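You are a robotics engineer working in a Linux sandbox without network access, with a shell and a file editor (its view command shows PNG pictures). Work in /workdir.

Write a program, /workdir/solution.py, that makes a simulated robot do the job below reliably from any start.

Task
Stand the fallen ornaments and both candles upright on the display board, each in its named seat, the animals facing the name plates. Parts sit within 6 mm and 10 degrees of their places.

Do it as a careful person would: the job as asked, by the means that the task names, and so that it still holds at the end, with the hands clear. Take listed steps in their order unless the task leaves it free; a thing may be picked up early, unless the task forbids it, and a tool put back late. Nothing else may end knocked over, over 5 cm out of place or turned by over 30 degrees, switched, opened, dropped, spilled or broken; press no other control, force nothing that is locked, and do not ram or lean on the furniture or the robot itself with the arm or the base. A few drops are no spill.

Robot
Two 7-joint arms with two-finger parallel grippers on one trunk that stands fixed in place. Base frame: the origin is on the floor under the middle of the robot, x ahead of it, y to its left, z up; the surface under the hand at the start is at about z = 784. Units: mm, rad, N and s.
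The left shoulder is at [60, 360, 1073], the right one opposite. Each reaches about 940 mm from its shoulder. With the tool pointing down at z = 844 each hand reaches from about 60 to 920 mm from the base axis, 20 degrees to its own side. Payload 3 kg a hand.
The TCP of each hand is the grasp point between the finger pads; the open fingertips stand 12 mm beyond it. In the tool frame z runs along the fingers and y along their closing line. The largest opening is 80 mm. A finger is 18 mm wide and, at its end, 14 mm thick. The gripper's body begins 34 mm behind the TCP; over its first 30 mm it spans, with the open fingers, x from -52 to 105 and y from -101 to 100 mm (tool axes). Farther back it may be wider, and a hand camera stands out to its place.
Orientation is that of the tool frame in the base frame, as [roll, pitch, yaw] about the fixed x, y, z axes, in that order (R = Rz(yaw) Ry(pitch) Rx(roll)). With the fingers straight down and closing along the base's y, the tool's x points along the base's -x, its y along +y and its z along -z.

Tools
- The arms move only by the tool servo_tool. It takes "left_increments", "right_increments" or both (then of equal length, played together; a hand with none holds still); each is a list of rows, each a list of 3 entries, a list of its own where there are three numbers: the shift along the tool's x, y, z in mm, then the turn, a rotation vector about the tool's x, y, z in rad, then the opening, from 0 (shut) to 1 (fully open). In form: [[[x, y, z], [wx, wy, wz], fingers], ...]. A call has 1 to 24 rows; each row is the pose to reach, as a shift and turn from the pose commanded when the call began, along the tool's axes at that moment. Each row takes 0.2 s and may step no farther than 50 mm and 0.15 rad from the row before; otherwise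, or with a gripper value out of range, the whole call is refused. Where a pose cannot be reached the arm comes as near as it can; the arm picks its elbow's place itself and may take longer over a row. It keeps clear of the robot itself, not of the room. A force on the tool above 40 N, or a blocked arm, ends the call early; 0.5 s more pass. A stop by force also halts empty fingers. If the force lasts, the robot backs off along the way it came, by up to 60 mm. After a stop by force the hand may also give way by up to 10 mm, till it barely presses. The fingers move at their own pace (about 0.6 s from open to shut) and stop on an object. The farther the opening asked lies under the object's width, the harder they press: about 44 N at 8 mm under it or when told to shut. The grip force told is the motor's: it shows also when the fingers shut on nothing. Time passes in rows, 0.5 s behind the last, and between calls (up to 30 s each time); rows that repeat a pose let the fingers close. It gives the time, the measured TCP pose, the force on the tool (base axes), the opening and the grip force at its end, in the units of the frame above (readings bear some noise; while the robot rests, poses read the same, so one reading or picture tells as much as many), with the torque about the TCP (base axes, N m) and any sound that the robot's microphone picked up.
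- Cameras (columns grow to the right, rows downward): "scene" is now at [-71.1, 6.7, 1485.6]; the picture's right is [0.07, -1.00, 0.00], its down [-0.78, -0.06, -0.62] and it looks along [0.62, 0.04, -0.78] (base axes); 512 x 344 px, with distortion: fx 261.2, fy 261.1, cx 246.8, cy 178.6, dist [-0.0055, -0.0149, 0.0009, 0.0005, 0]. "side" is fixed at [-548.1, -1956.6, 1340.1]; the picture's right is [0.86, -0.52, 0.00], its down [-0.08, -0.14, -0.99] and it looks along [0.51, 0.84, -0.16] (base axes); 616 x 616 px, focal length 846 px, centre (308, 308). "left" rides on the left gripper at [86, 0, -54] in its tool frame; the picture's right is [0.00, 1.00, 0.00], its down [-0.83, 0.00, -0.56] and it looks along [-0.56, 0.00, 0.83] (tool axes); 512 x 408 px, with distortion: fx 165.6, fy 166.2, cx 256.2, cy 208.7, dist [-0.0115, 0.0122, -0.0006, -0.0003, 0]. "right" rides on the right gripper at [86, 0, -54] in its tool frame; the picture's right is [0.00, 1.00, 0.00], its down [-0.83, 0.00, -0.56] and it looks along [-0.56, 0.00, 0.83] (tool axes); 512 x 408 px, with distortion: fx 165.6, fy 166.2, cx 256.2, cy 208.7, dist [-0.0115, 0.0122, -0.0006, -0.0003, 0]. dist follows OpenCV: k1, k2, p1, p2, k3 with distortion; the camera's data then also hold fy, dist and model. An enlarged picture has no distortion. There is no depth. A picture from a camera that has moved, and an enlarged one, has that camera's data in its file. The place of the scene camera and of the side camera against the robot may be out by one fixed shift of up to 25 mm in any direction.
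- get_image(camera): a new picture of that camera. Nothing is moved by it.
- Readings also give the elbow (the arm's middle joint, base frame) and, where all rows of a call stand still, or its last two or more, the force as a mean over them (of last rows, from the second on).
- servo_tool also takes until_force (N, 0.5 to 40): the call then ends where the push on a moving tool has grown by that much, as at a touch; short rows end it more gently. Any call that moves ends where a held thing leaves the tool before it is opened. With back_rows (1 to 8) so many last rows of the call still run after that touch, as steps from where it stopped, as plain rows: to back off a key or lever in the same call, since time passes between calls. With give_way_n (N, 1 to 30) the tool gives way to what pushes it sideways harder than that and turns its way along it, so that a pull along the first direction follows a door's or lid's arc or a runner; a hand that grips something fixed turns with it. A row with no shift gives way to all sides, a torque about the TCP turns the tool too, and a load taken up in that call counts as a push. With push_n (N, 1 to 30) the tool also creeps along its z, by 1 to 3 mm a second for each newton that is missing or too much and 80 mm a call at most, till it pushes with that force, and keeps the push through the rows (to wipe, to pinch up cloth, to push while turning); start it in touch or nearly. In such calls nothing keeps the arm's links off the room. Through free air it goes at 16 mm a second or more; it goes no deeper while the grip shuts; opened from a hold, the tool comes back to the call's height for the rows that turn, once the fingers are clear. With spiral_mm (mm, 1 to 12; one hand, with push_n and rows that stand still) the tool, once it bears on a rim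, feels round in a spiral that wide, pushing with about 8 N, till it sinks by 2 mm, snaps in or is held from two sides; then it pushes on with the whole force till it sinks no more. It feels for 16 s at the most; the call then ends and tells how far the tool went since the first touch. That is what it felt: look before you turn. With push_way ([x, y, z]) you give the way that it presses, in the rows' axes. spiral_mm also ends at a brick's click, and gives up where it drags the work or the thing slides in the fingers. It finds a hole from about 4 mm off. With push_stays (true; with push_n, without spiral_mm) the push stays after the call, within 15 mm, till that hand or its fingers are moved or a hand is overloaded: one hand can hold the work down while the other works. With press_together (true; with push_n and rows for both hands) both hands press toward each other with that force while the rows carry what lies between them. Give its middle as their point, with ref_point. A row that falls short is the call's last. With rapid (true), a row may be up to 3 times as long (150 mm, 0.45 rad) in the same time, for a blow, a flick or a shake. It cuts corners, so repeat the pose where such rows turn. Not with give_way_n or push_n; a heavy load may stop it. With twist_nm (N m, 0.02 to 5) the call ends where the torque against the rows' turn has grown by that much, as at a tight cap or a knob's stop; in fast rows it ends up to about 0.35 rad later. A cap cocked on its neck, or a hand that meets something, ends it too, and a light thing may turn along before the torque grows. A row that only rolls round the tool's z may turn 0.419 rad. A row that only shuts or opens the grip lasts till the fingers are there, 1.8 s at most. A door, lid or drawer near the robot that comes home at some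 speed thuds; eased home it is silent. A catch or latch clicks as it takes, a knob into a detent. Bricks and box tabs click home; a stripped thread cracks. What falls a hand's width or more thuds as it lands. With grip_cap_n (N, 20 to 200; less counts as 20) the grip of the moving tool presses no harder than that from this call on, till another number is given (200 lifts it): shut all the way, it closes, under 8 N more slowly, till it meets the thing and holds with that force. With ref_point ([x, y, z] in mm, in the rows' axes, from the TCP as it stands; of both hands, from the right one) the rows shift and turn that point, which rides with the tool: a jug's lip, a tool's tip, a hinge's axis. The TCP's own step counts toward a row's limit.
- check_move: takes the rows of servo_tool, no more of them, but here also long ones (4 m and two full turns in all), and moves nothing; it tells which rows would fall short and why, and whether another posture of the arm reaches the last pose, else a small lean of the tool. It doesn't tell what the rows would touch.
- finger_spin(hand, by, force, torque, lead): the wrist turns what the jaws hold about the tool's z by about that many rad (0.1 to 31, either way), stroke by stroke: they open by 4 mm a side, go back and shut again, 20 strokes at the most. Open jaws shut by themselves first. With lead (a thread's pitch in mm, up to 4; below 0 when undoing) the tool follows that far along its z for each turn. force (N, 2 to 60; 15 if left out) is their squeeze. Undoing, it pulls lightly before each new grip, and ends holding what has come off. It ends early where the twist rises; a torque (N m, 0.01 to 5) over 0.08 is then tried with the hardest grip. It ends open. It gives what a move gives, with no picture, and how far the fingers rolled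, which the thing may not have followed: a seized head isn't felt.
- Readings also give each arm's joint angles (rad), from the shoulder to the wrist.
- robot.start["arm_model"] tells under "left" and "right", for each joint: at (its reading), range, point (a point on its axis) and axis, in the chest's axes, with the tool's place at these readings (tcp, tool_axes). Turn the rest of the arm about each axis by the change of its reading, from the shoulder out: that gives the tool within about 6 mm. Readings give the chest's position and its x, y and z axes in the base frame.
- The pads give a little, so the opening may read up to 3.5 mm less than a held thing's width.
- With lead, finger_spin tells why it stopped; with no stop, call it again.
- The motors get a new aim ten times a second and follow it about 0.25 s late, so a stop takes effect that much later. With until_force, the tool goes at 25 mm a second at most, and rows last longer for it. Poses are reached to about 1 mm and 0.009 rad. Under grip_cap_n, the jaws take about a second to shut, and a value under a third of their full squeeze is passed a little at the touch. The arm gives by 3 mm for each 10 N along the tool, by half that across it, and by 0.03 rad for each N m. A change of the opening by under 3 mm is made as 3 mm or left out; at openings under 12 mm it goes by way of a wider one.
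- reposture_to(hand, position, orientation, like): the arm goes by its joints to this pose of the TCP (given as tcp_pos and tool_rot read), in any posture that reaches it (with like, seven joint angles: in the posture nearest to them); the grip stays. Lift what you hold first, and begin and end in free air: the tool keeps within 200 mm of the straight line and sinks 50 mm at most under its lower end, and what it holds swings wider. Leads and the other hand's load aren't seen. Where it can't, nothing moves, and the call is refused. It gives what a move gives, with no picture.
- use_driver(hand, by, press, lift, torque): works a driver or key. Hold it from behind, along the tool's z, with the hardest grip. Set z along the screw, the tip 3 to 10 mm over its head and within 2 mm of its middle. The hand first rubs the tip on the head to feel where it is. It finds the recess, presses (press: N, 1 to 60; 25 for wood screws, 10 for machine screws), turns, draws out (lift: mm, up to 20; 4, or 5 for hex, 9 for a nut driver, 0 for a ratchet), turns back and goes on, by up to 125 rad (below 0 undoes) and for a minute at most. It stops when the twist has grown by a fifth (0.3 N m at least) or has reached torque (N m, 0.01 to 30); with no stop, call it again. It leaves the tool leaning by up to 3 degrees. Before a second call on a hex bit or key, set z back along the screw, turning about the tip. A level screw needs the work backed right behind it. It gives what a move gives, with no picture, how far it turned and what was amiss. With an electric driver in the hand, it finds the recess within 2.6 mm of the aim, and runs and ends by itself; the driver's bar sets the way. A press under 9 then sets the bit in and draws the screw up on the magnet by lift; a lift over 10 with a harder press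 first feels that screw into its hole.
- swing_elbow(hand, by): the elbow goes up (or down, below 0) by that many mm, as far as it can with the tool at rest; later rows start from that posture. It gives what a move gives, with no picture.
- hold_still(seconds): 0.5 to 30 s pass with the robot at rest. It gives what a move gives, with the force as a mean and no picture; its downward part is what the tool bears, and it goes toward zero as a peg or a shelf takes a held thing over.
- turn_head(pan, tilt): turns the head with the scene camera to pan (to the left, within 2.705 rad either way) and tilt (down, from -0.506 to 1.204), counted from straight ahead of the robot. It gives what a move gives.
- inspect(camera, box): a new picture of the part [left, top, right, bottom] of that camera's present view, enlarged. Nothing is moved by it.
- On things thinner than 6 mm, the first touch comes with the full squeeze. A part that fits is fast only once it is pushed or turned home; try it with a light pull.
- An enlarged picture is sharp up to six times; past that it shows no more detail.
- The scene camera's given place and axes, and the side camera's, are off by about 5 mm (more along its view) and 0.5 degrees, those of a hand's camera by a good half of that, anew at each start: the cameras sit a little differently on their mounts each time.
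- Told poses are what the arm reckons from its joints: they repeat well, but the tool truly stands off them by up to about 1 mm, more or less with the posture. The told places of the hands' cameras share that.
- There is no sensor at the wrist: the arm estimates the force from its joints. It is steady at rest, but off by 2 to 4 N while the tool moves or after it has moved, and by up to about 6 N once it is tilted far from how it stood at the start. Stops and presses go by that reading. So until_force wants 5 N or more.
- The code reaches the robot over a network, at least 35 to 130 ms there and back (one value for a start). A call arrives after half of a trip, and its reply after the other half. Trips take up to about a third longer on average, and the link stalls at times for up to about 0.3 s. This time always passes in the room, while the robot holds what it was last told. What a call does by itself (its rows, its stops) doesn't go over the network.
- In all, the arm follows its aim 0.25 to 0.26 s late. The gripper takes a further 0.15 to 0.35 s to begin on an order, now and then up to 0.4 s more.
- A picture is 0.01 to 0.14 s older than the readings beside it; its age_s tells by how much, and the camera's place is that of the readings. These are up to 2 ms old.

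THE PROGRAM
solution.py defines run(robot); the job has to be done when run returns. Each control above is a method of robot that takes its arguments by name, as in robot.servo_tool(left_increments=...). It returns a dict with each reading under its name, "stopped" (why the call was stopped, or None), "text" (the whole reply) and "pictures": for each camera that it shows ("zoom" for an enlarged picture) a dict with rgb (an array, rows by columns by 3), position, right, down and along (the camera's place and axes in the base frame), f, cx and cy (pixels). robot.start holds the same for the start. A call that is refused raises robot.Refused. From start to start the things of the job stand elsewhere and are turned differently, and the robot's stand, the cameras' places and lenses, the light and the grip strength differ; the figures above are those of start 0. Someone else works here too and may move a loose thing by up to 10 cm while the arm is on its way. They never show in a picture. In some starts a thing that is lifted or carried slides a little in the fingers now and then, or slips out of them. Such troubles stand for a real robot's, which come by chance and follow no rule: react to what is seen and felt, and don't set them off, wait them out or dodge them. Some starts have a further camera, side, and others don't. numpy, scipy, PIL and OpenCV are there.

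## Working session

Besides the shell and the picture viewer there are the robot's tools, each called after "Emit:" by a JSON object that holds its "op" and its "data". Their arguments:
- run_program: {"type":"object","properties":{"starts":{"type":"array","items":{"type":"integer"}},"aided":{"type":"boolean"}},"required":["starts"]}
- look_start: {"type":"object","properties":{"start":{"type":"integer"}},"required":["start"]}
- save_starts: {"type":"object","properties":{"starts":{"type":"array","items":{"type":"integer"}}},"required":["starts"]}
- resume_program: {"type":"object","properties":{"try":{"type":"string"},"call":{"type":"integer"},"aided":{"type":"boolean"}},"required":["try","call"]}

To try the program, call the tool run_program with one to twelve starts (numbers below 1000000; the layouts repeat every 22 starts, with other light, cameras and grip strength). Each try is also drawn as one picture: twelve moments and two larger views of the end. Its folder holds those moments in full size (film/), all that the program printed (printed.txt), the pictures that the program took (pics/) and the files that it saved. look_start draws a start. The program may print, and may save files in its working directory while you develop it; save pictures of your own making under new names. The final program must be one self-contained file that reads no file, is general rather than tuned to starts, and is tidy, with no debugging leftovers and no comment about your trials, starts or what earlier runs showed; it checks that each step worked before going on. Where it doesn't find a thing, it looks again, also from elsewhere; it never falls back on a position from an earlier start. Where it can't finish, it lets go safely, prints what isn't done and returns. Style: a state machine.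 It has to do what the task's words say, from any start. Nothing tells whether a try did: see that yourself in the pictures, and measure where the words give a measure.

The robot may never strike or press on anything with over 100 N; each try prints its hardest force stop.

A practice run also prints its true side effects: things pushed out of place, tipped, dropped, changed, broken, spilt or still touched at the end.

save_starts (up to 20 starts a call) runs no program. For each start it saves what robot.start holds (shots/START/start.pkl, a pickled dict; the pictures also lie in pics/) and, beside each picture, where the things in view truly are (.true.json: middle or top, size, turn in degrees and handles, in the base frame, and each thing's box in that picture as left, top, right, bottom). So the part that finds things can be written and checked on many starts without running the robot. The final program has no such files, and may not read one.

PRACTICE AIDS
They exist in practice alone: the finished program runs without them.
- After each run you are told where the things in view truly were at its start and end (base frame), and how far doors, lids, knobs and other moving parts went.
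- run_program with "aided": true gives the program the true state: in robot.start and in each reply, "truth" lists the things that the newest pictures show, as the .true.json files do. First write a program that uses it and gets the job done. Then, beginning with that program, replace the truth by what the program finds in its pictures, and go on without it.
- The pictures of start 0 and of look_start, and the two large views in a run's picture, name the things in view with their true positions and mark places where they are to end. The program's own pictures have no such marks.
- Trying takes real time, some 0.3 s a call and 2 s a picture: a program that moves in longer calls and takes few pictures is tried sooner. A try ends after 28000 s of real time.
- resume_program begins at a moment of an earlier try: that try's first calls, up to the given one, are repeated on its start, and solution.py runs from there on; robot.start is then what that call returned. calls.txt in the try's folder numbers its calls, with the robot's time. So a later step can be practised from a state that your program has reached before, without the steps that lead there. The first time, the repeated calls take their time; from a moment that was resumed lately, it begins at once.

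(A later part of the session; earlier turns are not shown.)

```bash
cd /workdir; ls; wc -l src/*.py; ls /tmp/*.py | head -50; ls runs | tail -12
```

```text
__pycache__
dev
pics
runs
shots
solution.py
src
src_018
start0
tools
viz
   167 src/10_geometry.py
   163 src/30_arm.py
   282 src/35_shapes.py
    44 src/36_room.py
   243 src/40_hand.py
   152 src/50_camera.py
    94 src/52_board.py
   202 src/54_finder.py
    82 src/60_cell.py
    92 src/62_reach.py
   108 src/64_survey.py
   171 src/66_search.py
   253 src/70_plans.py
   156 src/80_skills.py
   164 src/90_job.py
  2373 total
/tmp/a.py
/tmp/a2.py
/tmp/all_1115.py
/tmp/all_1116.py
/tmp/all_1143.py
/tmp/all_1162.py
/tmp/all_1197.py
/tmp/all_1373.py
/tmp/all_1374.py
/tmp/all_1647.py
/tmp/all_1652.py
/tmp/all_1674.py
/tmp/all_1696.py
/tmp/all_1720.py
/tmp/all_1855.py
/tmp/all_1877.py
/tmp/all_1898.py
/tmp/all_1918.py
/tmp/all_1940.py
/tmp/all_1944.py
/tmp/all_1967.py
/tmp/all_1971.py
/tmp/all_1991.py
/tmp/all_2011.py
/tmp/all_2036.py
/tmp/all_2057.py
/tmp/all_2081.py
/tmp/all_2144.py
/tmp/all_2162.py
/tmp/all_2183.py
/tmp/all_2208.py
/tmp/all_2230.py
/tmp/all_2307.py
/tmp/all_2337.py
/tmp/all_2360.py
/tmp/all_2379.py
/tmp/all_2387.py
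/tmp/all_2398.py
/tmp/all_2408.py
/tmp/all_2428.py
/tmp/all_2429.py
/tmp/all_2563.py
/tmp/all_2564.py
/tmp/all_2620.py
/tmp/all_2621.py
/tmp/all_2702.py
/tmp/all_2703.py
/tmp/all_2708.py
/tmp/all_2749.py
/tmp/all_2750.py
026_start13
026_start8
027_start8
028_start8
029_start1
029_start13
029_start2
029_start3
029_start4
029_start5
029_start6
029_start8
```

```bash
cd /workdir; cat src/54_finder.py
```

```text
# -------------------------------------------------------- finding the things

LYING_PLAY = np.array([30, 30, 2.5, 0.1, 0.1, 0.5])
STANDING_PLAY = np.array([30, 30, 2.0, 0.004, 0.004, 0.5])
HELD_PLAY = np.array([4, 1.5, 4, 0.08, 0.15, 0.08])
SEATED_PLAY = np.array([5, 5, 3, 0.06, 0.06, 0.15])
GOOD, SURE, DOUBTFUL = 0.7, 0.5, 0.42
NEAR_SEARCH, WIDE_SEARCH = (6, 4, 3, 2, 1.5, 1.2), (12, 9, 6, 4, 3, 2, 1.5, 1.2)


def fit(shape, guess, views, play, screens=(), reaches=NEAR_SEARCH, pivot=None):
    """Moves a thing from the guess until its outline lies on the edges in the views.

    The play says how far it may be off along and about the axes of the pivot (mm, then rad), which
    is its centre unless given. Each view may be shifted a little too, the head's more than a hand's.
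    """
    plays = np.concatenate([play] + [[0.5 if view.camera.hand else 2.5] * 3 for view in views])
    pivot = pose(None, apply(guess, shape.centre)) if pivot is None else pivot
    axes, frame, change = pivot[:3, :3], guess, np.zeros(len(plays))
    for reach in reaches:
        rows, wanted = [np.diag(1 / plays)], [-change / plays]
        for number, view in enumerate(views):
            own = slice(6 + 3 * number, 9 + 3 * number)
            points, normals, mixes = visible_outline(shape, shifted(frame, change[own]), view, screens)
            if len(points) > 10:
                offsets, clearness = view.edges(points, normals, reach, mixes)
                weights = robust(offsets, clearness, reach, 40) / (0.1 + np.linalg.norm(points[0] - view.eye) / 700)
                row = np.zeros((len(points), len(plays)))
                row[:, :6], row[:, own] = sensitivity(shifted(pivot, axes @ change[:3] + change[own]), points, normals), normals
                rows.append(row * weights[:, None])
                wanted.append(offsets * weights)
        change += np.linalg.lstsq(np.vstack(rows), np.concatenate(wanted), rcond=None)[0]
        frame = pivot @ twist(change[:6]) @ inverse(pivot) @ guess
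    return tool_pose(frame[:3, 3], frame[:3, 2], guess[:3, 1]) if shape.discs else frame


def is_upright(frame):
    return frame[2, 2] > math.cos(12 * DEG)


def levelled(frame):
    """The nearest pose that stands exactly upright."""
    return tool_pose(frame[:3, 3], Z, frame[:3, 1])


def fit_resting(shape, guess, views, screens, reaches=NEAR_SEARCH):
    guess, play = (levelled(guess), STANDING_PLAY) if is_upright(guess) else (guess, LYING_PLAY)
    return fit(shape, guess, views, play, screens, reaches)


def visible_outline(shape, frame, view, screens):
    if np.linalg.norm(apply(frame, shape.centre) - view.eye) < shape.radius + 5:
        return np.zeros((3, 0, 3))
    points, normals, kinds = shape.outline(frame, view.eye)
    if shape.leafy and is_upright(frame):
        kinds = np.where(apply(inverse(frame), points)[:, 2] < 4, "foot", kinds)
    leaves = move_balls(frame, shape.foliage)
    seen = view.sees(points, [*screens, leaves]) & ~view.camera.cell.in_board(points)
    return points[seen], normals[seen], np.array([OUTWARD_MIXES.get(kind, (0, 0, 0)) for kind in kinds[seen]]).reshape(-1, 3)


def agreement(shape, frame, view, screens=()):
    """How well the picture bears out a pose, from 0 to 1: by edges on the outline and by colour within it."""
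    points, normals, mixes = visible_outline(shape, frame, view, screens)
    if len(points) < 25:
        return 0.0
    slack = max(0.8, np.linalg.norm(points[0] - view.eye) / view.focal)
    offsets, clearness = view.edges(points, normals, 3 * slack, mixes)
    on_edges = np.mean(np.minimum(1, 1.5 * clearness) * np.exp(-0.5 * (offsets / slack) ** 2))
    return float((0.65 * on_edges + 0.35 * colour_match(shape, frame, view, screens, on_edges)) * min(1, len(points) / 70))


def colour_match(shape, frame, view, screens, otherwise):
    """How well the shape's sign colour fills the parts that should have it, and keeps to them."""
    centre, cell_size = apply(frame, shape.centre), shape.radius / 25
    if shape.leafy:
        leaves = apply(frame, shape.foliage[:, :3])
        leaves = leaves[view.sees(leaves)]
        return min(1, 1.5 * view.sample(view.tint(shape.sign), leaves[None]).mean()) if len(leaves) > 12 else otherwise
    sight, distance = looking(view.eye, centre), np.linalg.norm(centre - view.eye)
    drawing = sketch(shape, inverse(sight) @ frame, distance / cell_size, 35)
    plane = picture_plane(sight, distance, cell_size, 35)
    seen = view.sees(plane, screens) & ndimage.binary_dilation(drawing, iterations=6)
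    own = np.isin(drawing, [number + 1 for number, (colour, _) in enumerate(shape.parts) if colour == shape.sign]) & seen
    if own.sum() < 30:
        return otherwise
    tint = view.sample(view.tint(shape.sign), plane)
    return math.sqrt(min(1, 1.6 * tint[own].mean())) * (tint[own].sum() + 1) / (tint[seen].sum() + 1)


def picture_plane(sight, distance, cell_size, half):
    """A square grid of points across a sight line."""
    steps = np.arange(-half, half + 1) * cell_size
    plane = np.dstack([*np.meshgrid(steps, steps), np.full((len(steps),) * 2, distance)])
    return apply(sight, plane.reshape(-1, 3)).reshape(plane.shape)


def spots(view, shape):
    """Sight lines to the places where the picture has the shape's sign colour, the strongest first."""
    size = 0.3 * view.focal * (150 if shape.leafy else shape.least_width) / view.distance
    chance = cv2.GaussianBlur(cv2.resize(view.tint(shape.sign), None, fx=0.25, fy=0.25, interpolation=cv2.INTER_AREA), (0, 0), size / 4)
    peaks = np.argwhere((chance == ndimage.maximum_filter(chance, int(size) + 3)) & (chance > 0.15))
    peaks = peaks[np.argsort(-chance[tuple(peaks.T)])]
    rays = np.column_stack([(peaks[:, ::-1] * 4 + 1.5 - view.middle) / view.focal, np.ones(len(peaks))])
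    return unit(rays) @ view.frame[:3, :3].T


def slopes_doubled(image, full):
    """Edge directions with doubled angles, so that their sense does not count; edges of 'full' strength give 1."""
    across, down = (cv2.Sobel(image, cv2.CV_32F, *way).reshape(image.shape[:2] + (-1,)) / 8 for way in ((1, 0), (0, 1)))
    doubled = np.dstack([(across ** 2 - down ** 2).sum(2), (2 * across * down).sum(2)])
    return doubled / (np.linalg.norm(doubled, axis=2, keepdims=True) + full ** 2)


def sketch(shape, local, scale, half):
    """Draws the thing as seen along z: for each pixel, the number of the part that shows (0 for none)."""
    corners = shape.silhouettes(local, 16)[0]
    pieces = [(one[:, 2].mean(), number + 1, one) for number, one in enumerate(corners)]
    pieces += [(0, len(corners) + 2, rim) for rim in shape.disc_rims(local, np.zeros(3))]
    circle = np.array([(math.cos(angle), math.sin(angle), 0) for angle in np.arange(10) * math.pi / 5])
    pieces += [(ball[2], len(corners) + 1, ball[:3] + circle * ball[3]) for ball in move_balls(local, shape.foliage)]
    drawing = np.zeros((2 * half + 1,) * 2, np.uint8)
    for _, number, one in sorted(pieces, key=lambda piece: -piece[0]):
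        pixels = one[:, :2] / np.maximum(one[:, 2:], 5) * scale + half
        cv2.fillConvexPoly(drawing, (pixels * 8).astype(np.int32), number, shift=3)
    return drawing


def slid(frame, anchor, eye, ray, normal):
    """The pose slid across the plane with this normal until its point 'anchor' lies on the sight line."""
    point = apply(frame, anchor)
    return shifted(frame, eye + ray * ((point - eye) @ normal) / (ray @ normal) - point)


def best_matches(view, shape, frames, anchor, normal, screens, count):
    """Slides each pose to where its sketch matches the picture, and returns those that match best.

    The poses start with their anchors on one sight line.
    """
    leafy = shape.leafy
    cell_size, slack = (4.0, 20) if leafy else (2.0, 13)
    half = int((np.linalg.norm(shape.balls[:, :3] - anchor, axis=1) + shape.balls[:, 3]).max() / cell_size) + 5
    middle = apply(np.array(frames), anchor).mean(0)
    sight, distance = looking(view.eye, middle), np.linalg.norm(middle - view.eye)
    plane = picture_plane(sight, distance, cell_size, half + slack)
    seen = view.sees(plane, screens).astype(np.float32)
    blur = max(0.5, 0.4 * cell_size * view.focal / distance)
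    colours = [colour for colour, _ in shape.parts] + [shape.sign] + ["pale"] * bool(shape.discs)
    tints = {colour: view.sample(cv2.GaussianBlur(view.tint(colour), (0, 0), blur), plane) for colour in set(colours)}
    gains = {colour: (tint - 0.35) * seen * (1 if colour == shape.sign else 0.4) for colour, tint in tints.items()}
    tones = view.sample(cv2.GaussianBlur(view.tones, (0, 0), blur), plane) * np.float32((1, 2.5, 2))
    slopes = slopes_doubled(tones, 0.06) * seen[..., None]
    numbers = {colour: np.array([False] + [one == colour for one in colours], np.float32) for colour in gains}
    found = []
    for frame in frames:
        drawing = sketch(shape, inverse(sight) @ frame, distance / cell_size, half)
        body = ((drawing > 0) & (drawing != len(shape.parts) + 1)).astype(np.float32)
        contour = slopes_doubled(cv2.GaussianBlur(body, (0, 0), 0.9), 0.15)
        scores = cv2.matchTemplate(slopes, contour, cv2.TM_CCORR) * (6 if leafy else 1)
        for colour, gain in gains.items():
            scores += cv2.matchTemplate(gain, numbers[colour][drawing], cv2.TM_CCORR)
        row, column = np.unravel_index(scores.argmax(), scores.shape)
        found.append((scores.max(), slid(frame, anchor, view.eye, plane[row + half, column + half] - view.eye, normal)))
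    chosen = []
    for _, frame in sorted(found, key=lambda one: -one[0]):
        if len(chosen) < count and all(departs(frame, other, 8, 14, shape.centre) for other in chosen):
            chosen.append(frame)
    return chosen


def resting_guesses(view, shape, place, ground, screens):
    """The ways for the thing to lie about this place that match the picture best."""
    frames = [slid(shape.resting(turn(Z, yaw) @ rest, Z * ground), shape.sign_centre, view.eye, place - view.eye, Z)
              for rest in shape.rests
              for yaw in range(0, 360 // (shape.folds if abs(rest[2, 2]) > 0.99 and not shape.leafy else 1), 10)]
    return best_matches(view, shape, frames, shape.sign_centre, Z, screens, 6)


def fit_held(shape, believed, pads, views, screens):
    """The pose of a held thing in two views, from the side and along the fingers. A far slide needs better proof."""
    def tried(guess, reaches=NEAR_SEARCH):
        frame = fit(shape, guess, views, HELD_PLAY, screens, reaches, pads)
        score = np.average([agreement(shape, frame, view, screens) for view in views], weights=(1 if shape.leafy else 2, 1))
        return score - np.dot(difference(believed, frame, gripped), (0.003, 0.0015)), frame

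    def slipped(across, along, swing):
        return pads @ pose(turn(Y, swing), (across, 0, along)) @ inverse(pads) @ believed

    def best():
        return max(found, key=lambda one: one[0])

    gripped = apply(inverse(believed), pads[:3, 3])
    found = [(0.33, believed), tried(believed), tried(believed, WIDE_SEARCH)]
    if best()[0] < GOOD and abs(unit(views[0].eye - pads[:3, 3]) @ pads[:3, 1]) > 0.3:
        frames = [slipped(0, 0, swing) for swing in range(-40, 41, 8)]
        found += [tried(guess) for guess in best_matches(views[0], shape, frames, gripped, pads[:3, 1], screens, 3)]
    if best()[0] < (GOOD if shape.leafy else DOUBTFUL):
        found += [tried(slipped(*slip), (8, *NEAR_SEARCH)) for slip in itertools.product((0, 8, -8), (0, 6, -6), (0, 9, -9))]
        found.append(tried(best()[1]))
    return best()[1]
```

```bash
cd /workdir; cat src/35_shapes.py; cat /tmp/h1.py
```

```text
# ------------------------------------------------------- the things of the job

ONE, PAIR, ROUND, SQUARE = range(4)
ALL_ROUND, HALF_ROUND = range(0, 360, 10), range(0, 181, 10)
SIDEWAYS = [side + lean for side in (0, 180) for lean in range(-50, 51, 10)]
DEPTHS = ((12.5, 0.0), (9.0, 1.5), (5.5, 6.0))      # how far the fingertips pass the grip's point, and the cost
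SIDE_RESTS = ((0, 0), (88, 0), (-88, 0), (113, -4), (-113, -4), (180, -6), (0, 40))


class Grasp:
    """A tool pose in a thing's own frame, with the width that the fingers meet there and what using it costs.

    A rough one may turn the thing, and only does to slide it a little.
    """

    def __init__(self, tool, width, cost=0.0, rough=False):
        self.tool, self.width, self.cost, self.rough = tool, width, cost, rough
        self.opening = min(OPENING, 2 * math.ceil((width + 9) / 2))
        self.lean = math.acos(np.clip(-tool[2, 2], -1, 1)) / DEG

    def carried(self, shape):
        """The balls of a thing that is held like this, in the tool frame."""
        return move_balls(inverse(self.tool), shape.balls)

    def headroom(self):
        """How far the hand stays above the ground when the thing stands upright."""
        balls = move_balls(self.tool, np.vstack([Gripper.at(self.opening).points, WRIST_BALLS]))
        return (balls[:, 2] - balls[:, 3]).min()


class Shape:
    """A thing's form. Each part is the hull of some spheres (x, y, z, radius) and has one colour.

    The origin is the middle of the footprint, z is up and x is where an animal looks. Rests are the
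    (roll, pitch) at which it can lie; the sign is the colour that it is spotted by. A grip is a point,
    a closing line, the angles about that line to come from, and a cost. A disc (z, radius, up or down)
    is a pale round face. A crease is an edge that shows within the outline: its two ends, the faces
    that meet there and what kind of edge it is.
    """

    def __init__(self, parts, sign, rests, grips, rough_grips=(), folds=1, foliage=(), discs=(), creases=()):
        self.sign, self.folds, self.leafy = sign, folds, bool(foliage)
        self.grips = [(*grip, False) for grip in grips] + [(*grip, True) for grip in rough_grips]
        self.rests = [turn(Y, pitch) @ turn(X, roll) for roll, pitch in rests]
        self.discs, self.creases = discs, creases
        self.foliage = np.array(foliage, float).reshape(-1, 4)
        self.parts, balls = [], [self.foliage]
        for colour, kind, spheres in parts:
            spheres = np.array(spheres, float)
            if kind in (ONE, PAIR):
                for side in (1, -1)[:1 + kind]:
                    self.parts.append((colour, spheres * (1, side, 1, 1)))
                    balls += [self.strung(a, b) for a, b in itertools.combinations_with_replacement(self.parts[-1][1], 2)]
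            else:
                self.parts.append((colour, np.vstack([self.ring(sphere, kind, 32 if kind == ROUND else 4) for sphere in spheres])))
                balls.append(self.packed(spheres[0], spheres[-1], kind))
        self.spheres = np.vstack([spheres for _, spheres in self.parts])
        self.balls = np.unique(np.vstack(balls).round(2), axis=0)
        low, high = (self.spheres[:, :3] - self.spheres[:, 3:]).min(0), (self.spheres[:, :3] + self.spheres[:, 3:]).max(0)
        self.centre, self.radius, self.height = (low + high) / 2, np.linalg.norm(high - low) / 2, high[2]
        self.least_width = (high - low).min()
        marked = np.vstack([self.foliage] + [spheres for colour, spheres in self.parts if colour == sign])
        self.sign_centre = np.average(marked[:, :3], 0, marked[:, 3] ** 2)

    @staticmethod
    def strung(a, b):
        return np.linspace(a, b, 1 + math.ceil(np.linalg.norm((a - b)[:3]) / max(5, 0.8 * min(a[3], b[3]))))

    @staticmethod
    def ring(sphere, kind, count):
        angles = (np.arange(count) / count + 1 / 8) * 2 * math.pi
        around = np.column_stack([np.cos(angles), np.sin(angles)])
        if kind == SQUARE:
            around /= np.abs(around).max(1, keepdims=True)
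        return np.hstack([around * sphere[0], np.tile(sphere[2:], (count, 1))])

    def packed(self, bottom, top, kind, radius=7.0):
        """Balls that line the walls of a round or square part."""
        bottom, top = [np.array([x + r - radius, 0, z + end * (r - radius), radius])
                       for (x, _, z, r), end in ((bottom, -1), (top, 1))]
        if top[2] < bottom[2]:
            return np.zeros((0, 4))
        layers = np.linspace(bottom, top, 2 + int((top[2] - bottom[2]) / 12))
        return np.vstack([self.ring(layer, kind, 8 if top[0] < 13 else 16) for layer in layers])

    def silhouettes(self, local, count):
        """Each part's silhouette for an eye that sees the thing at this pose: corners and supporting lines."""
        angles = np.arange(count) * 2 * math.pi / count
        ways = np.column_stack([np.cos(angles), np.sin(angles)])
        centres, radii = apply(local, self.spheres[:, :3]), self.spheres[:, 3:]
        along, depth = centres[:, :2] @ ways.T, np.maximum(centres[:, 2:], radii + 1)
        reach = (along * depth + radii * np.sqrt(along ** 2 + depth ** 2 - radii ** 2)) / (depth ** 2 - radii ** 2)
        ends = np.cumsum([0] + [len(spheres) for _, spheres in self.parts])
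        outermost = np.array([first + reach[first:end].argmax(0) for first, end in zip(ends, ends[1:])])
        lines = reach[outermost, np.arange(count)]
        normals = unit(np.dstack([np.broadcast_to(ways, lines.shape + (2,)), -lines]))
        return centres[outermost] + normals * radii[outermost], lines, ways

    def outline(self, frame, eye, spacing=1.5):
        """Points on the outline as seen from the eye, their outward normals and what each belongs to."""
        sight = looking(eye, apply(frame, self.centre))
        corners, lines, ways = self.silhouettes(inverse(sight) @ frame, 48)
        sides = (np.roll(corners, -1, 1) - corners).reshape(-1, 3)
        normals = np.cross(sides, unit(corners.reshape(-1, 3)))
        lengths = np.linalg.norm(normals, axis=1)
        ends = np.cumsum(lengths)
        stations = np.arange(spacing / 2, ends[-1], spacing)
        side = np.searchsorted(ends, stations)
        points = corners.reshape(-1, 3)[side] + sides[side] * (1 - (ends[side] - stations) / lengths[side])[:, None]
        part = side // len(ways)
        outside = (((points[:, :2] / points[:, 2:]) @ ways.T)[:, None] - lines).max(2) * points[:, 2:]
        outside[np.arange(len(points)), part] = 1
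        free = outside.min(1) > 0.05
        colours = np.array([colour for colour, _ in self.parts])
        pieces = [(apply(sight, points[free]), unit(normals[side[free]]) @ sight[:3, :3].T, colours[part[free]])]
        for rim in self.disc_rims(frame, eye):
            across = unit(np.cross(np.roll(rim, -1, 0) - np.roll(rim, 1, 0), rim - eye))
            near = (rim - rim.mean(0)) @ unit(eye - rim.mean(0)) > -2
            pieces.append((rim[near], across[near], np.full(near.sum(), "pale")))
        for ends, faces, kind in self.creases:
            (first, last), faces = apply(frame, ends), faces @ frame[:3, :3].T
            if (faces @ unit(eye - (first + last) / 2)).min() > 0.15:
                line = np.linspace(first, last, int(np.linalg.norm(last - first) / spacing))
                pieces.append((line, unit(np.cross(last - first, line - eye)), np.full(len(line), kind)))
        return [np.concatenate(column) for column in zip(*pieces)]

    def disc_rims(self, frame, eye):
        """The rims of the discs that face the eye."""
        own = apply(inverse(frame), eye)
        return [apply(frame, self.ring((radius, 0, z, 0), ROUND, 48)[:, :3])
                for z, radius, facing in self.discs if unit(own - Z * z)[2] * facing > 0.2]

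    def landmarks(self, frame):
        """A few points spread over the thing."""
        return apply(frame, self.spheres[::1 + len(self.spheres) // 16, :3])

    def lowest(self, frame):
        """Height of the lowest point, foliage aside."""
        return float((apply(frame, self.spheres[:, :3])[:, 2] - self.spheres[:, 3]).min())

    def resting(self, rotation, place):
        """The pose with this rotation that has its centre over a place on the ground."""
        frame = pose(rotation, np.asarray(place, float) - rotation @ self.centre)
        return shifted(frame, Z * (place[2] - self.lowest(frame)))

    def variants(self, frame):
        """All poses that cannot be told from this one."""
        count = 1 if self.leafy else self.folds
        if self.discs and abs(frame[2, 2]) < 0.7:
            frame = tool_pose(frame[:3, 3], frame[:3, 2], Z)
        return np.array([frame @ pose(turn(Z, 360 * k / count)) for k in range(count)])

    def grasps(self):
        """All ways to grip along the grips that keep the hand clear of the thing."""
        found = []
        for point, closing, angles, cost, rough in self.grips:
            across = unit(np.cross(closing, np.cross(-Z if abs(closing[2]) < 0.7 else Y, closing)))
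            for angle, flip, (depth, toll) in itertools.product(angles, (1, -1), DEPTHS):
                tool = backed(tool_pose(point, turn(closing, angle) @ across, closing * flip), FINGERTIP - depth)
                balls = move_balls(inverse(tool), self.balls)
                outside = np.maximum(np.abs(balls[:, [0, 2]] - (0, PAD_MIDDLE)) - 9, 0)
                bulge = balls[:, 3] ** 2 - (outside ** 2).sum(1)
                sides, bulge = balls[bulge > 0, 1], np.sqrt(bulge[bulge > 0])
                if not len(sides):
                    continue
                low, high = (sides - bulge).min(), (sides + bulge).max()
                grasp = Grasp(tool @ pose(None, Y * (low + high) / 2), high - low, cost + toll, rough)
                balls[:, 1] -= (low + high) / 2
                swept = np.vstack([balls + (0, 0, back, 0) for back in (0, 8, 16, 28)])
                slack = (Gripper.at(grasp.opening).boxes.distance(swept[:, :3]) - swept[:, 3]).min()
                pinched = (Gripper.at(grasp.width + 1).boxes.distance(balls[:, :3]) - balls[:, 3]).min()
                if slack > 1.5 and pinched > -0.5 and abs(low + high) < 10:
                    grasp.cost += max(0, 4 - slack) / 3
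                    found.append(grasp)
        return found


def animal_grips(waist, height, hip, shoulder, feet):
    """Across the flanks, from back to belly between the legs, or from back to feet. Places are along the body."""
    grips = [((waist, 0, height), Y, ALL_ROUND, 0)]
    grips += [((x, 0, height - 2), Y, range(-40, 41, 10), abs(x - waist) / 40)
              for x in (hip, (hip + waist) / 2, (waist + shoulder) / 2, shoulder)]
    for roll in range(-30, 31, 10):
        closing = turn(X, roll) @ Z
        grips += [((waist - back, 0, height), closing, SIDEWAYS, abs(roll) / 100 + back / 20) for back in (0, 3)]
        grips += [((x, 0, height) - 9 * closing, closing, SIDEWAYS, 0.5 + abs(roll) / 50) for x in feet if abs(roll) < 30]
    return grips


def head_grips(x, z):
    """By the head of an animal that lies on its side."""
    return [((x, 0, z), turn(Y, pitch) @ Z, ALL_ROUND[::2], 0) for pitch in (-40, -20, 0, 20, 40)]


def pot_grips():
    """From each of the four sides, under the leaves; the higher, the nearer to the centre of weight."""
    return [(turn(Z, yaw) @ (-19.5, 0, z), turn(Z, yaw) @ Y, range(-60, -121, -10), (64 - z) / 8)
            for yaw in range(0, 360, 90) for z in (34, 44, 54, 64)]


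def pot_creases():
    """The corners of the walls, and both borders of the light band round the top."""
    side = [([(26.4, 26.4, 8), (33.9, 33.9, 72)], [X, Y], "corner"),
            ([(35.5, -31, 81), (35.5, 31, 81)], [X, Z], "band"), ([(33.8, 30, 82.4), (33.8, -30, 82.4)], [Z], "band")]
    return [(ends @ turn(Z, yaw), faces @ turn(Z, yaw), kind) for yaw in range(0, 360, 90) for ends, faces, kind in side]


SHAPES = {
    "lion": Shape([
        ("ochre", ONE, [(-19.2, 0, 36.7, 11.4), (19.1, 0, 36.8, 13.4)]),
        ("brown", ONE, [(31.3, 0, 44.8, 16.1)]),
        ("ochre", ONE, [(43.2, 0, 45.8, 9.6), (53.3, 0, 41.9, 5.1)]),
        ("ochre", PAIR, [(-21.1, 8.5, 29.6, 6.1), (-21.2, 8.6, 4.2, 4.2)]),
        ("ochre", PAIR, [(21.2, 8.6, 29.4, 6.0), (21.2, 8.6, 4.2, 4.2)]),
        ("ochre", ONE, [(-30.6, 0, 41.5, 1.6), (-41.6, 0, 20.9, 2.4)])],
        "ochre", SIDE_RESTS, animal_grips(0, 37, -18, 23, (-19,)), head_grips(31, 45)),
    "panda": Shape([
        ("white", ONE, [(-15.0, 0, 33.5, 16.6), (6.9, 0, 34.6, 17.1)]),
        ("black", ONE, [(17.7, 0, 35.0, 16.9)]),
        ("white", ONE, [(38.9, 0, 40.0, 13.6), (50.7, 0, 36.4, 6.7)]),
        ("black", PAIR, [(36.0, 10.7, 52.0, 3.9)]),
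        ("black", PAIR, [(-19.0, 10.2, 24.1, 7.5), (-19.2, 10.1, 5.3, 5.3)]),
        ("black", PAIR, [(19.0, 10.0, 25.8, 7.6), (19.1, 10.1, 5.4, 5.4)]),
        ("black", ONE, [(-11.6, 0, 26.7, 9.8), (12.4, 0, 27.2, 9.7)])],
        "black", SIDE_RESTS, animal_grips(0, 34, -17, 19, (-17, 17)), head_grips(39, 40)),
    "rhino": Shape([
        ("slate", ONE, [(-18.0, 0, 36.1, 16.4), (18.9, 0, 36.6, 17.8)]),
        ("slate", ONE, [(31.2, 0, 36.1, 13.1), (55.2, 0, 27.4, 7.3)]),
        ("slate", ONE, [(57.5, 0, 33.6, 3.4), (63.2, 0, 48.0, 0.8)]),
        ("slate", PAIR, [(36.3, 6.8, 49.6, 1.8)]),
        ("slate", PAIR, [(-19.8, 10.8, 27.5, 8.6), (-20.0, 11.2, 6.0, 6.0)]),
        ("slate", PAIR, [(20.3, 10.7, 28.9, 8.6), (20.1, 11.2, 6.0, 6.0)]),
        ("slate", ONE, [(-33.3, 0, 41.2, 2.3), (-38.0, 0, 26.4, 1.5)])],
        "slate", SIDE_RESTS, animal_grips(0, 36, -18, 20, (-18, 18)), head_grips(44, 32)),
    "tiger": Shape([
        ("orange", ONE, [(-22.3, 0, 40.3, 12.9), (21.1, 0, 35.5, 13.4)]),
        ("orange", PAIR, [(27.4, 4.1, 49.6, 8.2), (31.2, 8.3, 39.9, 8.6)]),
        ("orange", ONE, [(31.4, 0, 35.1, 13.2), (50.7, 0, 42.9, 9.2)]),
        ("orange", ONE, [(59.5, 0, 41.7, 13.5), (69.2, 0, 38.1, 9.7), (59.4, 7.5, 35.3, 6.8), (59.4, -7.5, 35.3, 6.8)]),
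        ("orange", PAIR, [(55.3, 12.5, 55.9, 3.0), (57.0, 7.7, 50.1, 4.4)]),
        ("orange", ONE, [(28.5, 9.4, 32.1, 6.8), (33.4, 10.1, 5.2, 3.3)]),
        ("orange", ONE, [(34.1, 10.1, 3.8, 3.8), (38.5, 10.1, 2.9, 3.0)]),
        ("orange", ONE, [(28.8, -9.8, 31.4, 6.8), (25.8, -10.3, 7.1, 3.5)]),
        ("orange", ONE, [(27.2, -10.3, 3.9, 3.7), (31.5, -10.2, 3.1, 3.0)]),
        ("orange", ONE, [(-21.5, 7.2, 39.2, 8.4), (-13.6, 9.4, 22.1, 5.6)]),
        ("orange", ONE, [(-17.9, 9.7, 18.2, 3.5), (-15.4, 9.7, 6.0, 3.1)]),
        ("orange", ONE, [(-14.3, 9.8, 3.4, 3.3), (-9.5, 9.9, 2.9, 2.9)]),
        ("orange", ONE, [(-21.3, -7.1, 38.4, 9.5), (-22.2, -10.7, 24.6, 5.9)]),
        ("orange", ONE, [(-25.1, -10.5, 23.1, 5.5), (-39.4, -10.7, 15.2, 3.3)]),
        ("orange", ONE, [(-40.5, -10.8, 14.5, 3.3), (-37.5, -10.7, 3.3, 3.1)]),
        ("orange", ONE, [(-37.0, -10.6, 3.3, 3.3), (-32.6, -10.6, 3.0, 2.9)]),
        ("orange", ONE, [(-32.0, 0, 45.3, 3.5), (-41.8, 0.3, 38.6, 2.3)]),
        ("orange", ONE, [(-41.9, 0.5, 36.0, 2.3), (-48.3, 2.3, 17.3, 2.0)]),
        ("orange", ONE, [(-49.8, 2.3, 15.7, 2.1), (-59.8, 2.5, 13.6, 1.9)])],
        "orange", SIDE_RESTS, animal_grips(7, 38, -20, 30, (31,)), head_grips(62, 41)),
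    "candle": Shape(
        [("gold", ROUND, [(21.5, 0, 2.5, 2.5), (24.7, 0, 61.2, 0.5)])],
        "gold", ((0, 0), (-88, 0), (180, 0)),
        [((0, 0, z), X, HALF_ROUND, abs(z - 33) / 40) for z in (31, 40, 47)] + [((0, 0, 31), Z, (0,), 1.0)],
        [((0, 0, 31), turn(Y, skew) @ X, range(50, 131, 20), abs(skew) / 15) for skew in (-30, -15, 15, 30)]
        + [((0, 0, 31), turn(axis, skew) @ Z, (0,), abs(skew) / 15) for axis in (X, Y) for skew in (-10, 10)],
        folds=12, discs=((0, 15.3, -1), (61.7, 23.4, 1))),
    "spray": Shape([
        ("green", SQUARE, [(13.7, 0, 3.6, 3.6), (13.9, 0, 27.5, 3.7)]),
        ("white", SQUARE, [(13.5, 0, 29.5, 4.1), (13.65, 0, 78.1, 4.4)]),
        ("grey", ROUND, [(11.2, 0, 82.0, 1.2), (10.35, 0, 106.05, 1.75)])],
        "green", ((0, 0), (90, 0)),
        [((0, 0, z), X, HALF_ROUND, abs(z - 46) / 60) for z in (46, 60, 73)], folds=4),
    "flowers": Shape(
        [("white", SQUARE, [(24.3, 0, 2.5, 2.5), (33.1, 0, 78.6, 3.0)])],
        "leaf", ((0, 0), (0, 84)), pot_grips(), folds=4, creases=pot_creases(),
        foliage=[(-49, -10, 95, 14), (-2, -36, 98, 18), (10, 0, 114, 33), (-86, -4, 131, 36), (-41, 16, 135, 51),
                 (-34, 64, 138, 29), (-86, -56, 142, 24), (-142, -36, 150, 20), (-34, -88, 154, 27), (-30, -4, 162, 63),
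                 (-96, 12, 168, 48), (-2, -36, 182, 50), (-90, -72, 194, 36), (-106, -136, 198, 27), (-58, -100, 210, 42),
                 (-58, 48, 210, 40), (-16, -114, 222, 42), (-22, 0, 226, 74), (-86, -160, 234, 23), (-134, -144, 240, 36),
                 (-46, -12, 238, 58), (18, -60, 242, 39), (18, 84, 262, 23), (-76, -128, 270, 30), (2, -44, 270, 56),
                 (10, -120, 274, 21), (-18, -32, 282, 49), (26, -76, 298, 40), (34, 62, 302, 32), (18, 0, 294, 44)]),
}
import os
SQUARED_PLAY=np.array([4,1.5,4,0.004,0.15,0.004]); SNUG=np.array(eval(os.environ.get('SNUG','[1.2,1.2,1.2,0.004,0.012,0.004]'))); BON=float(os.environ.get('BON',0.1))
if os.environ.get('CR'):
    def spray_creases():
        side=[([(17,17,4),(17.2,17.2,78)],[X,Y],'corner')]
        out=[(ends@turn(Z,yaw),faces@turn(Z,yaw),kind) for yaw in range(0,360,90) for ends,faces,kind in side] if 'v' in os.environ['CR'] else []
        out+=[(np.array([(10.6,-2.8,107.5),(10.6,2.8,107.5)])@turn(Z,yaw),np.array([Z,X+.3*Z])@turn(Z,yaw),'corner') for yaw in range(0,360,30)] if 'c' in os.environ['CR'] else []
        return out
    SHAPES['spray'].creases=spray_creases()
def fit_held(shape, believed, pads, views, screens, square):
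    def tried(guess, reaches=NEAR_SEARCH, play=SQUARED_PLAY if square else HELD_PLAY):
        frame = fit(shape, guess, views, play, screens, reaches, pads)
        score = np.average([agreement(shape, frame, view, screens) for view in views], weights=(1 if shape.leafy else 2, 1))
        return score - np.dot(difference(believed, frame, gripped), (0.003, 0.0015)), frame

    def slipped(across, along, swing):
        return pads @ pose(turn(Y, swing), (across, 0, along)) @ inverse(pads) @ believed

    def best():
        return max(found, key=lambda one: one[0])

    gripped = apply(inverse(believed), pads[:3, 3])
    found = [(0.33, believed), tried(believed), tried(believed, WIDE_SEARCH)]
    if square and BON:
        s,f=tried(believed,NEAR_SEARCH[2:],SNUG); found.append((s+BON,f))
    if best()[0] < GOOD and abs(unit(views[0].eye - pads[:3, 3]) @ pads[:3, 1]) > 0.3:
        frames = [slipped(0, 0, swing) for swing in range(-40, 41, 8)]
        found += [tried(guess) for guess in best_matches(views[0], shape, frames, gripped, pads[:3, 1], screens, 3)]
    if best()[0] < (GOOD if shape.leafy else DOUBTFUL):
        found += [tried(slipped(*slip), (8, *NEAR_SEARCH)) for slip in itertools.product((0, 8, -8), (0, 6, -6), (0, 9, -9))]
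        found.append(tried(best()[1]))
    return best()[1]
HELD=lambda sh,bel,tool,w,vs,scr: fit_held(sh,bel,backed(tool,-PAD_MIDDLE),vs,scr,True)
```

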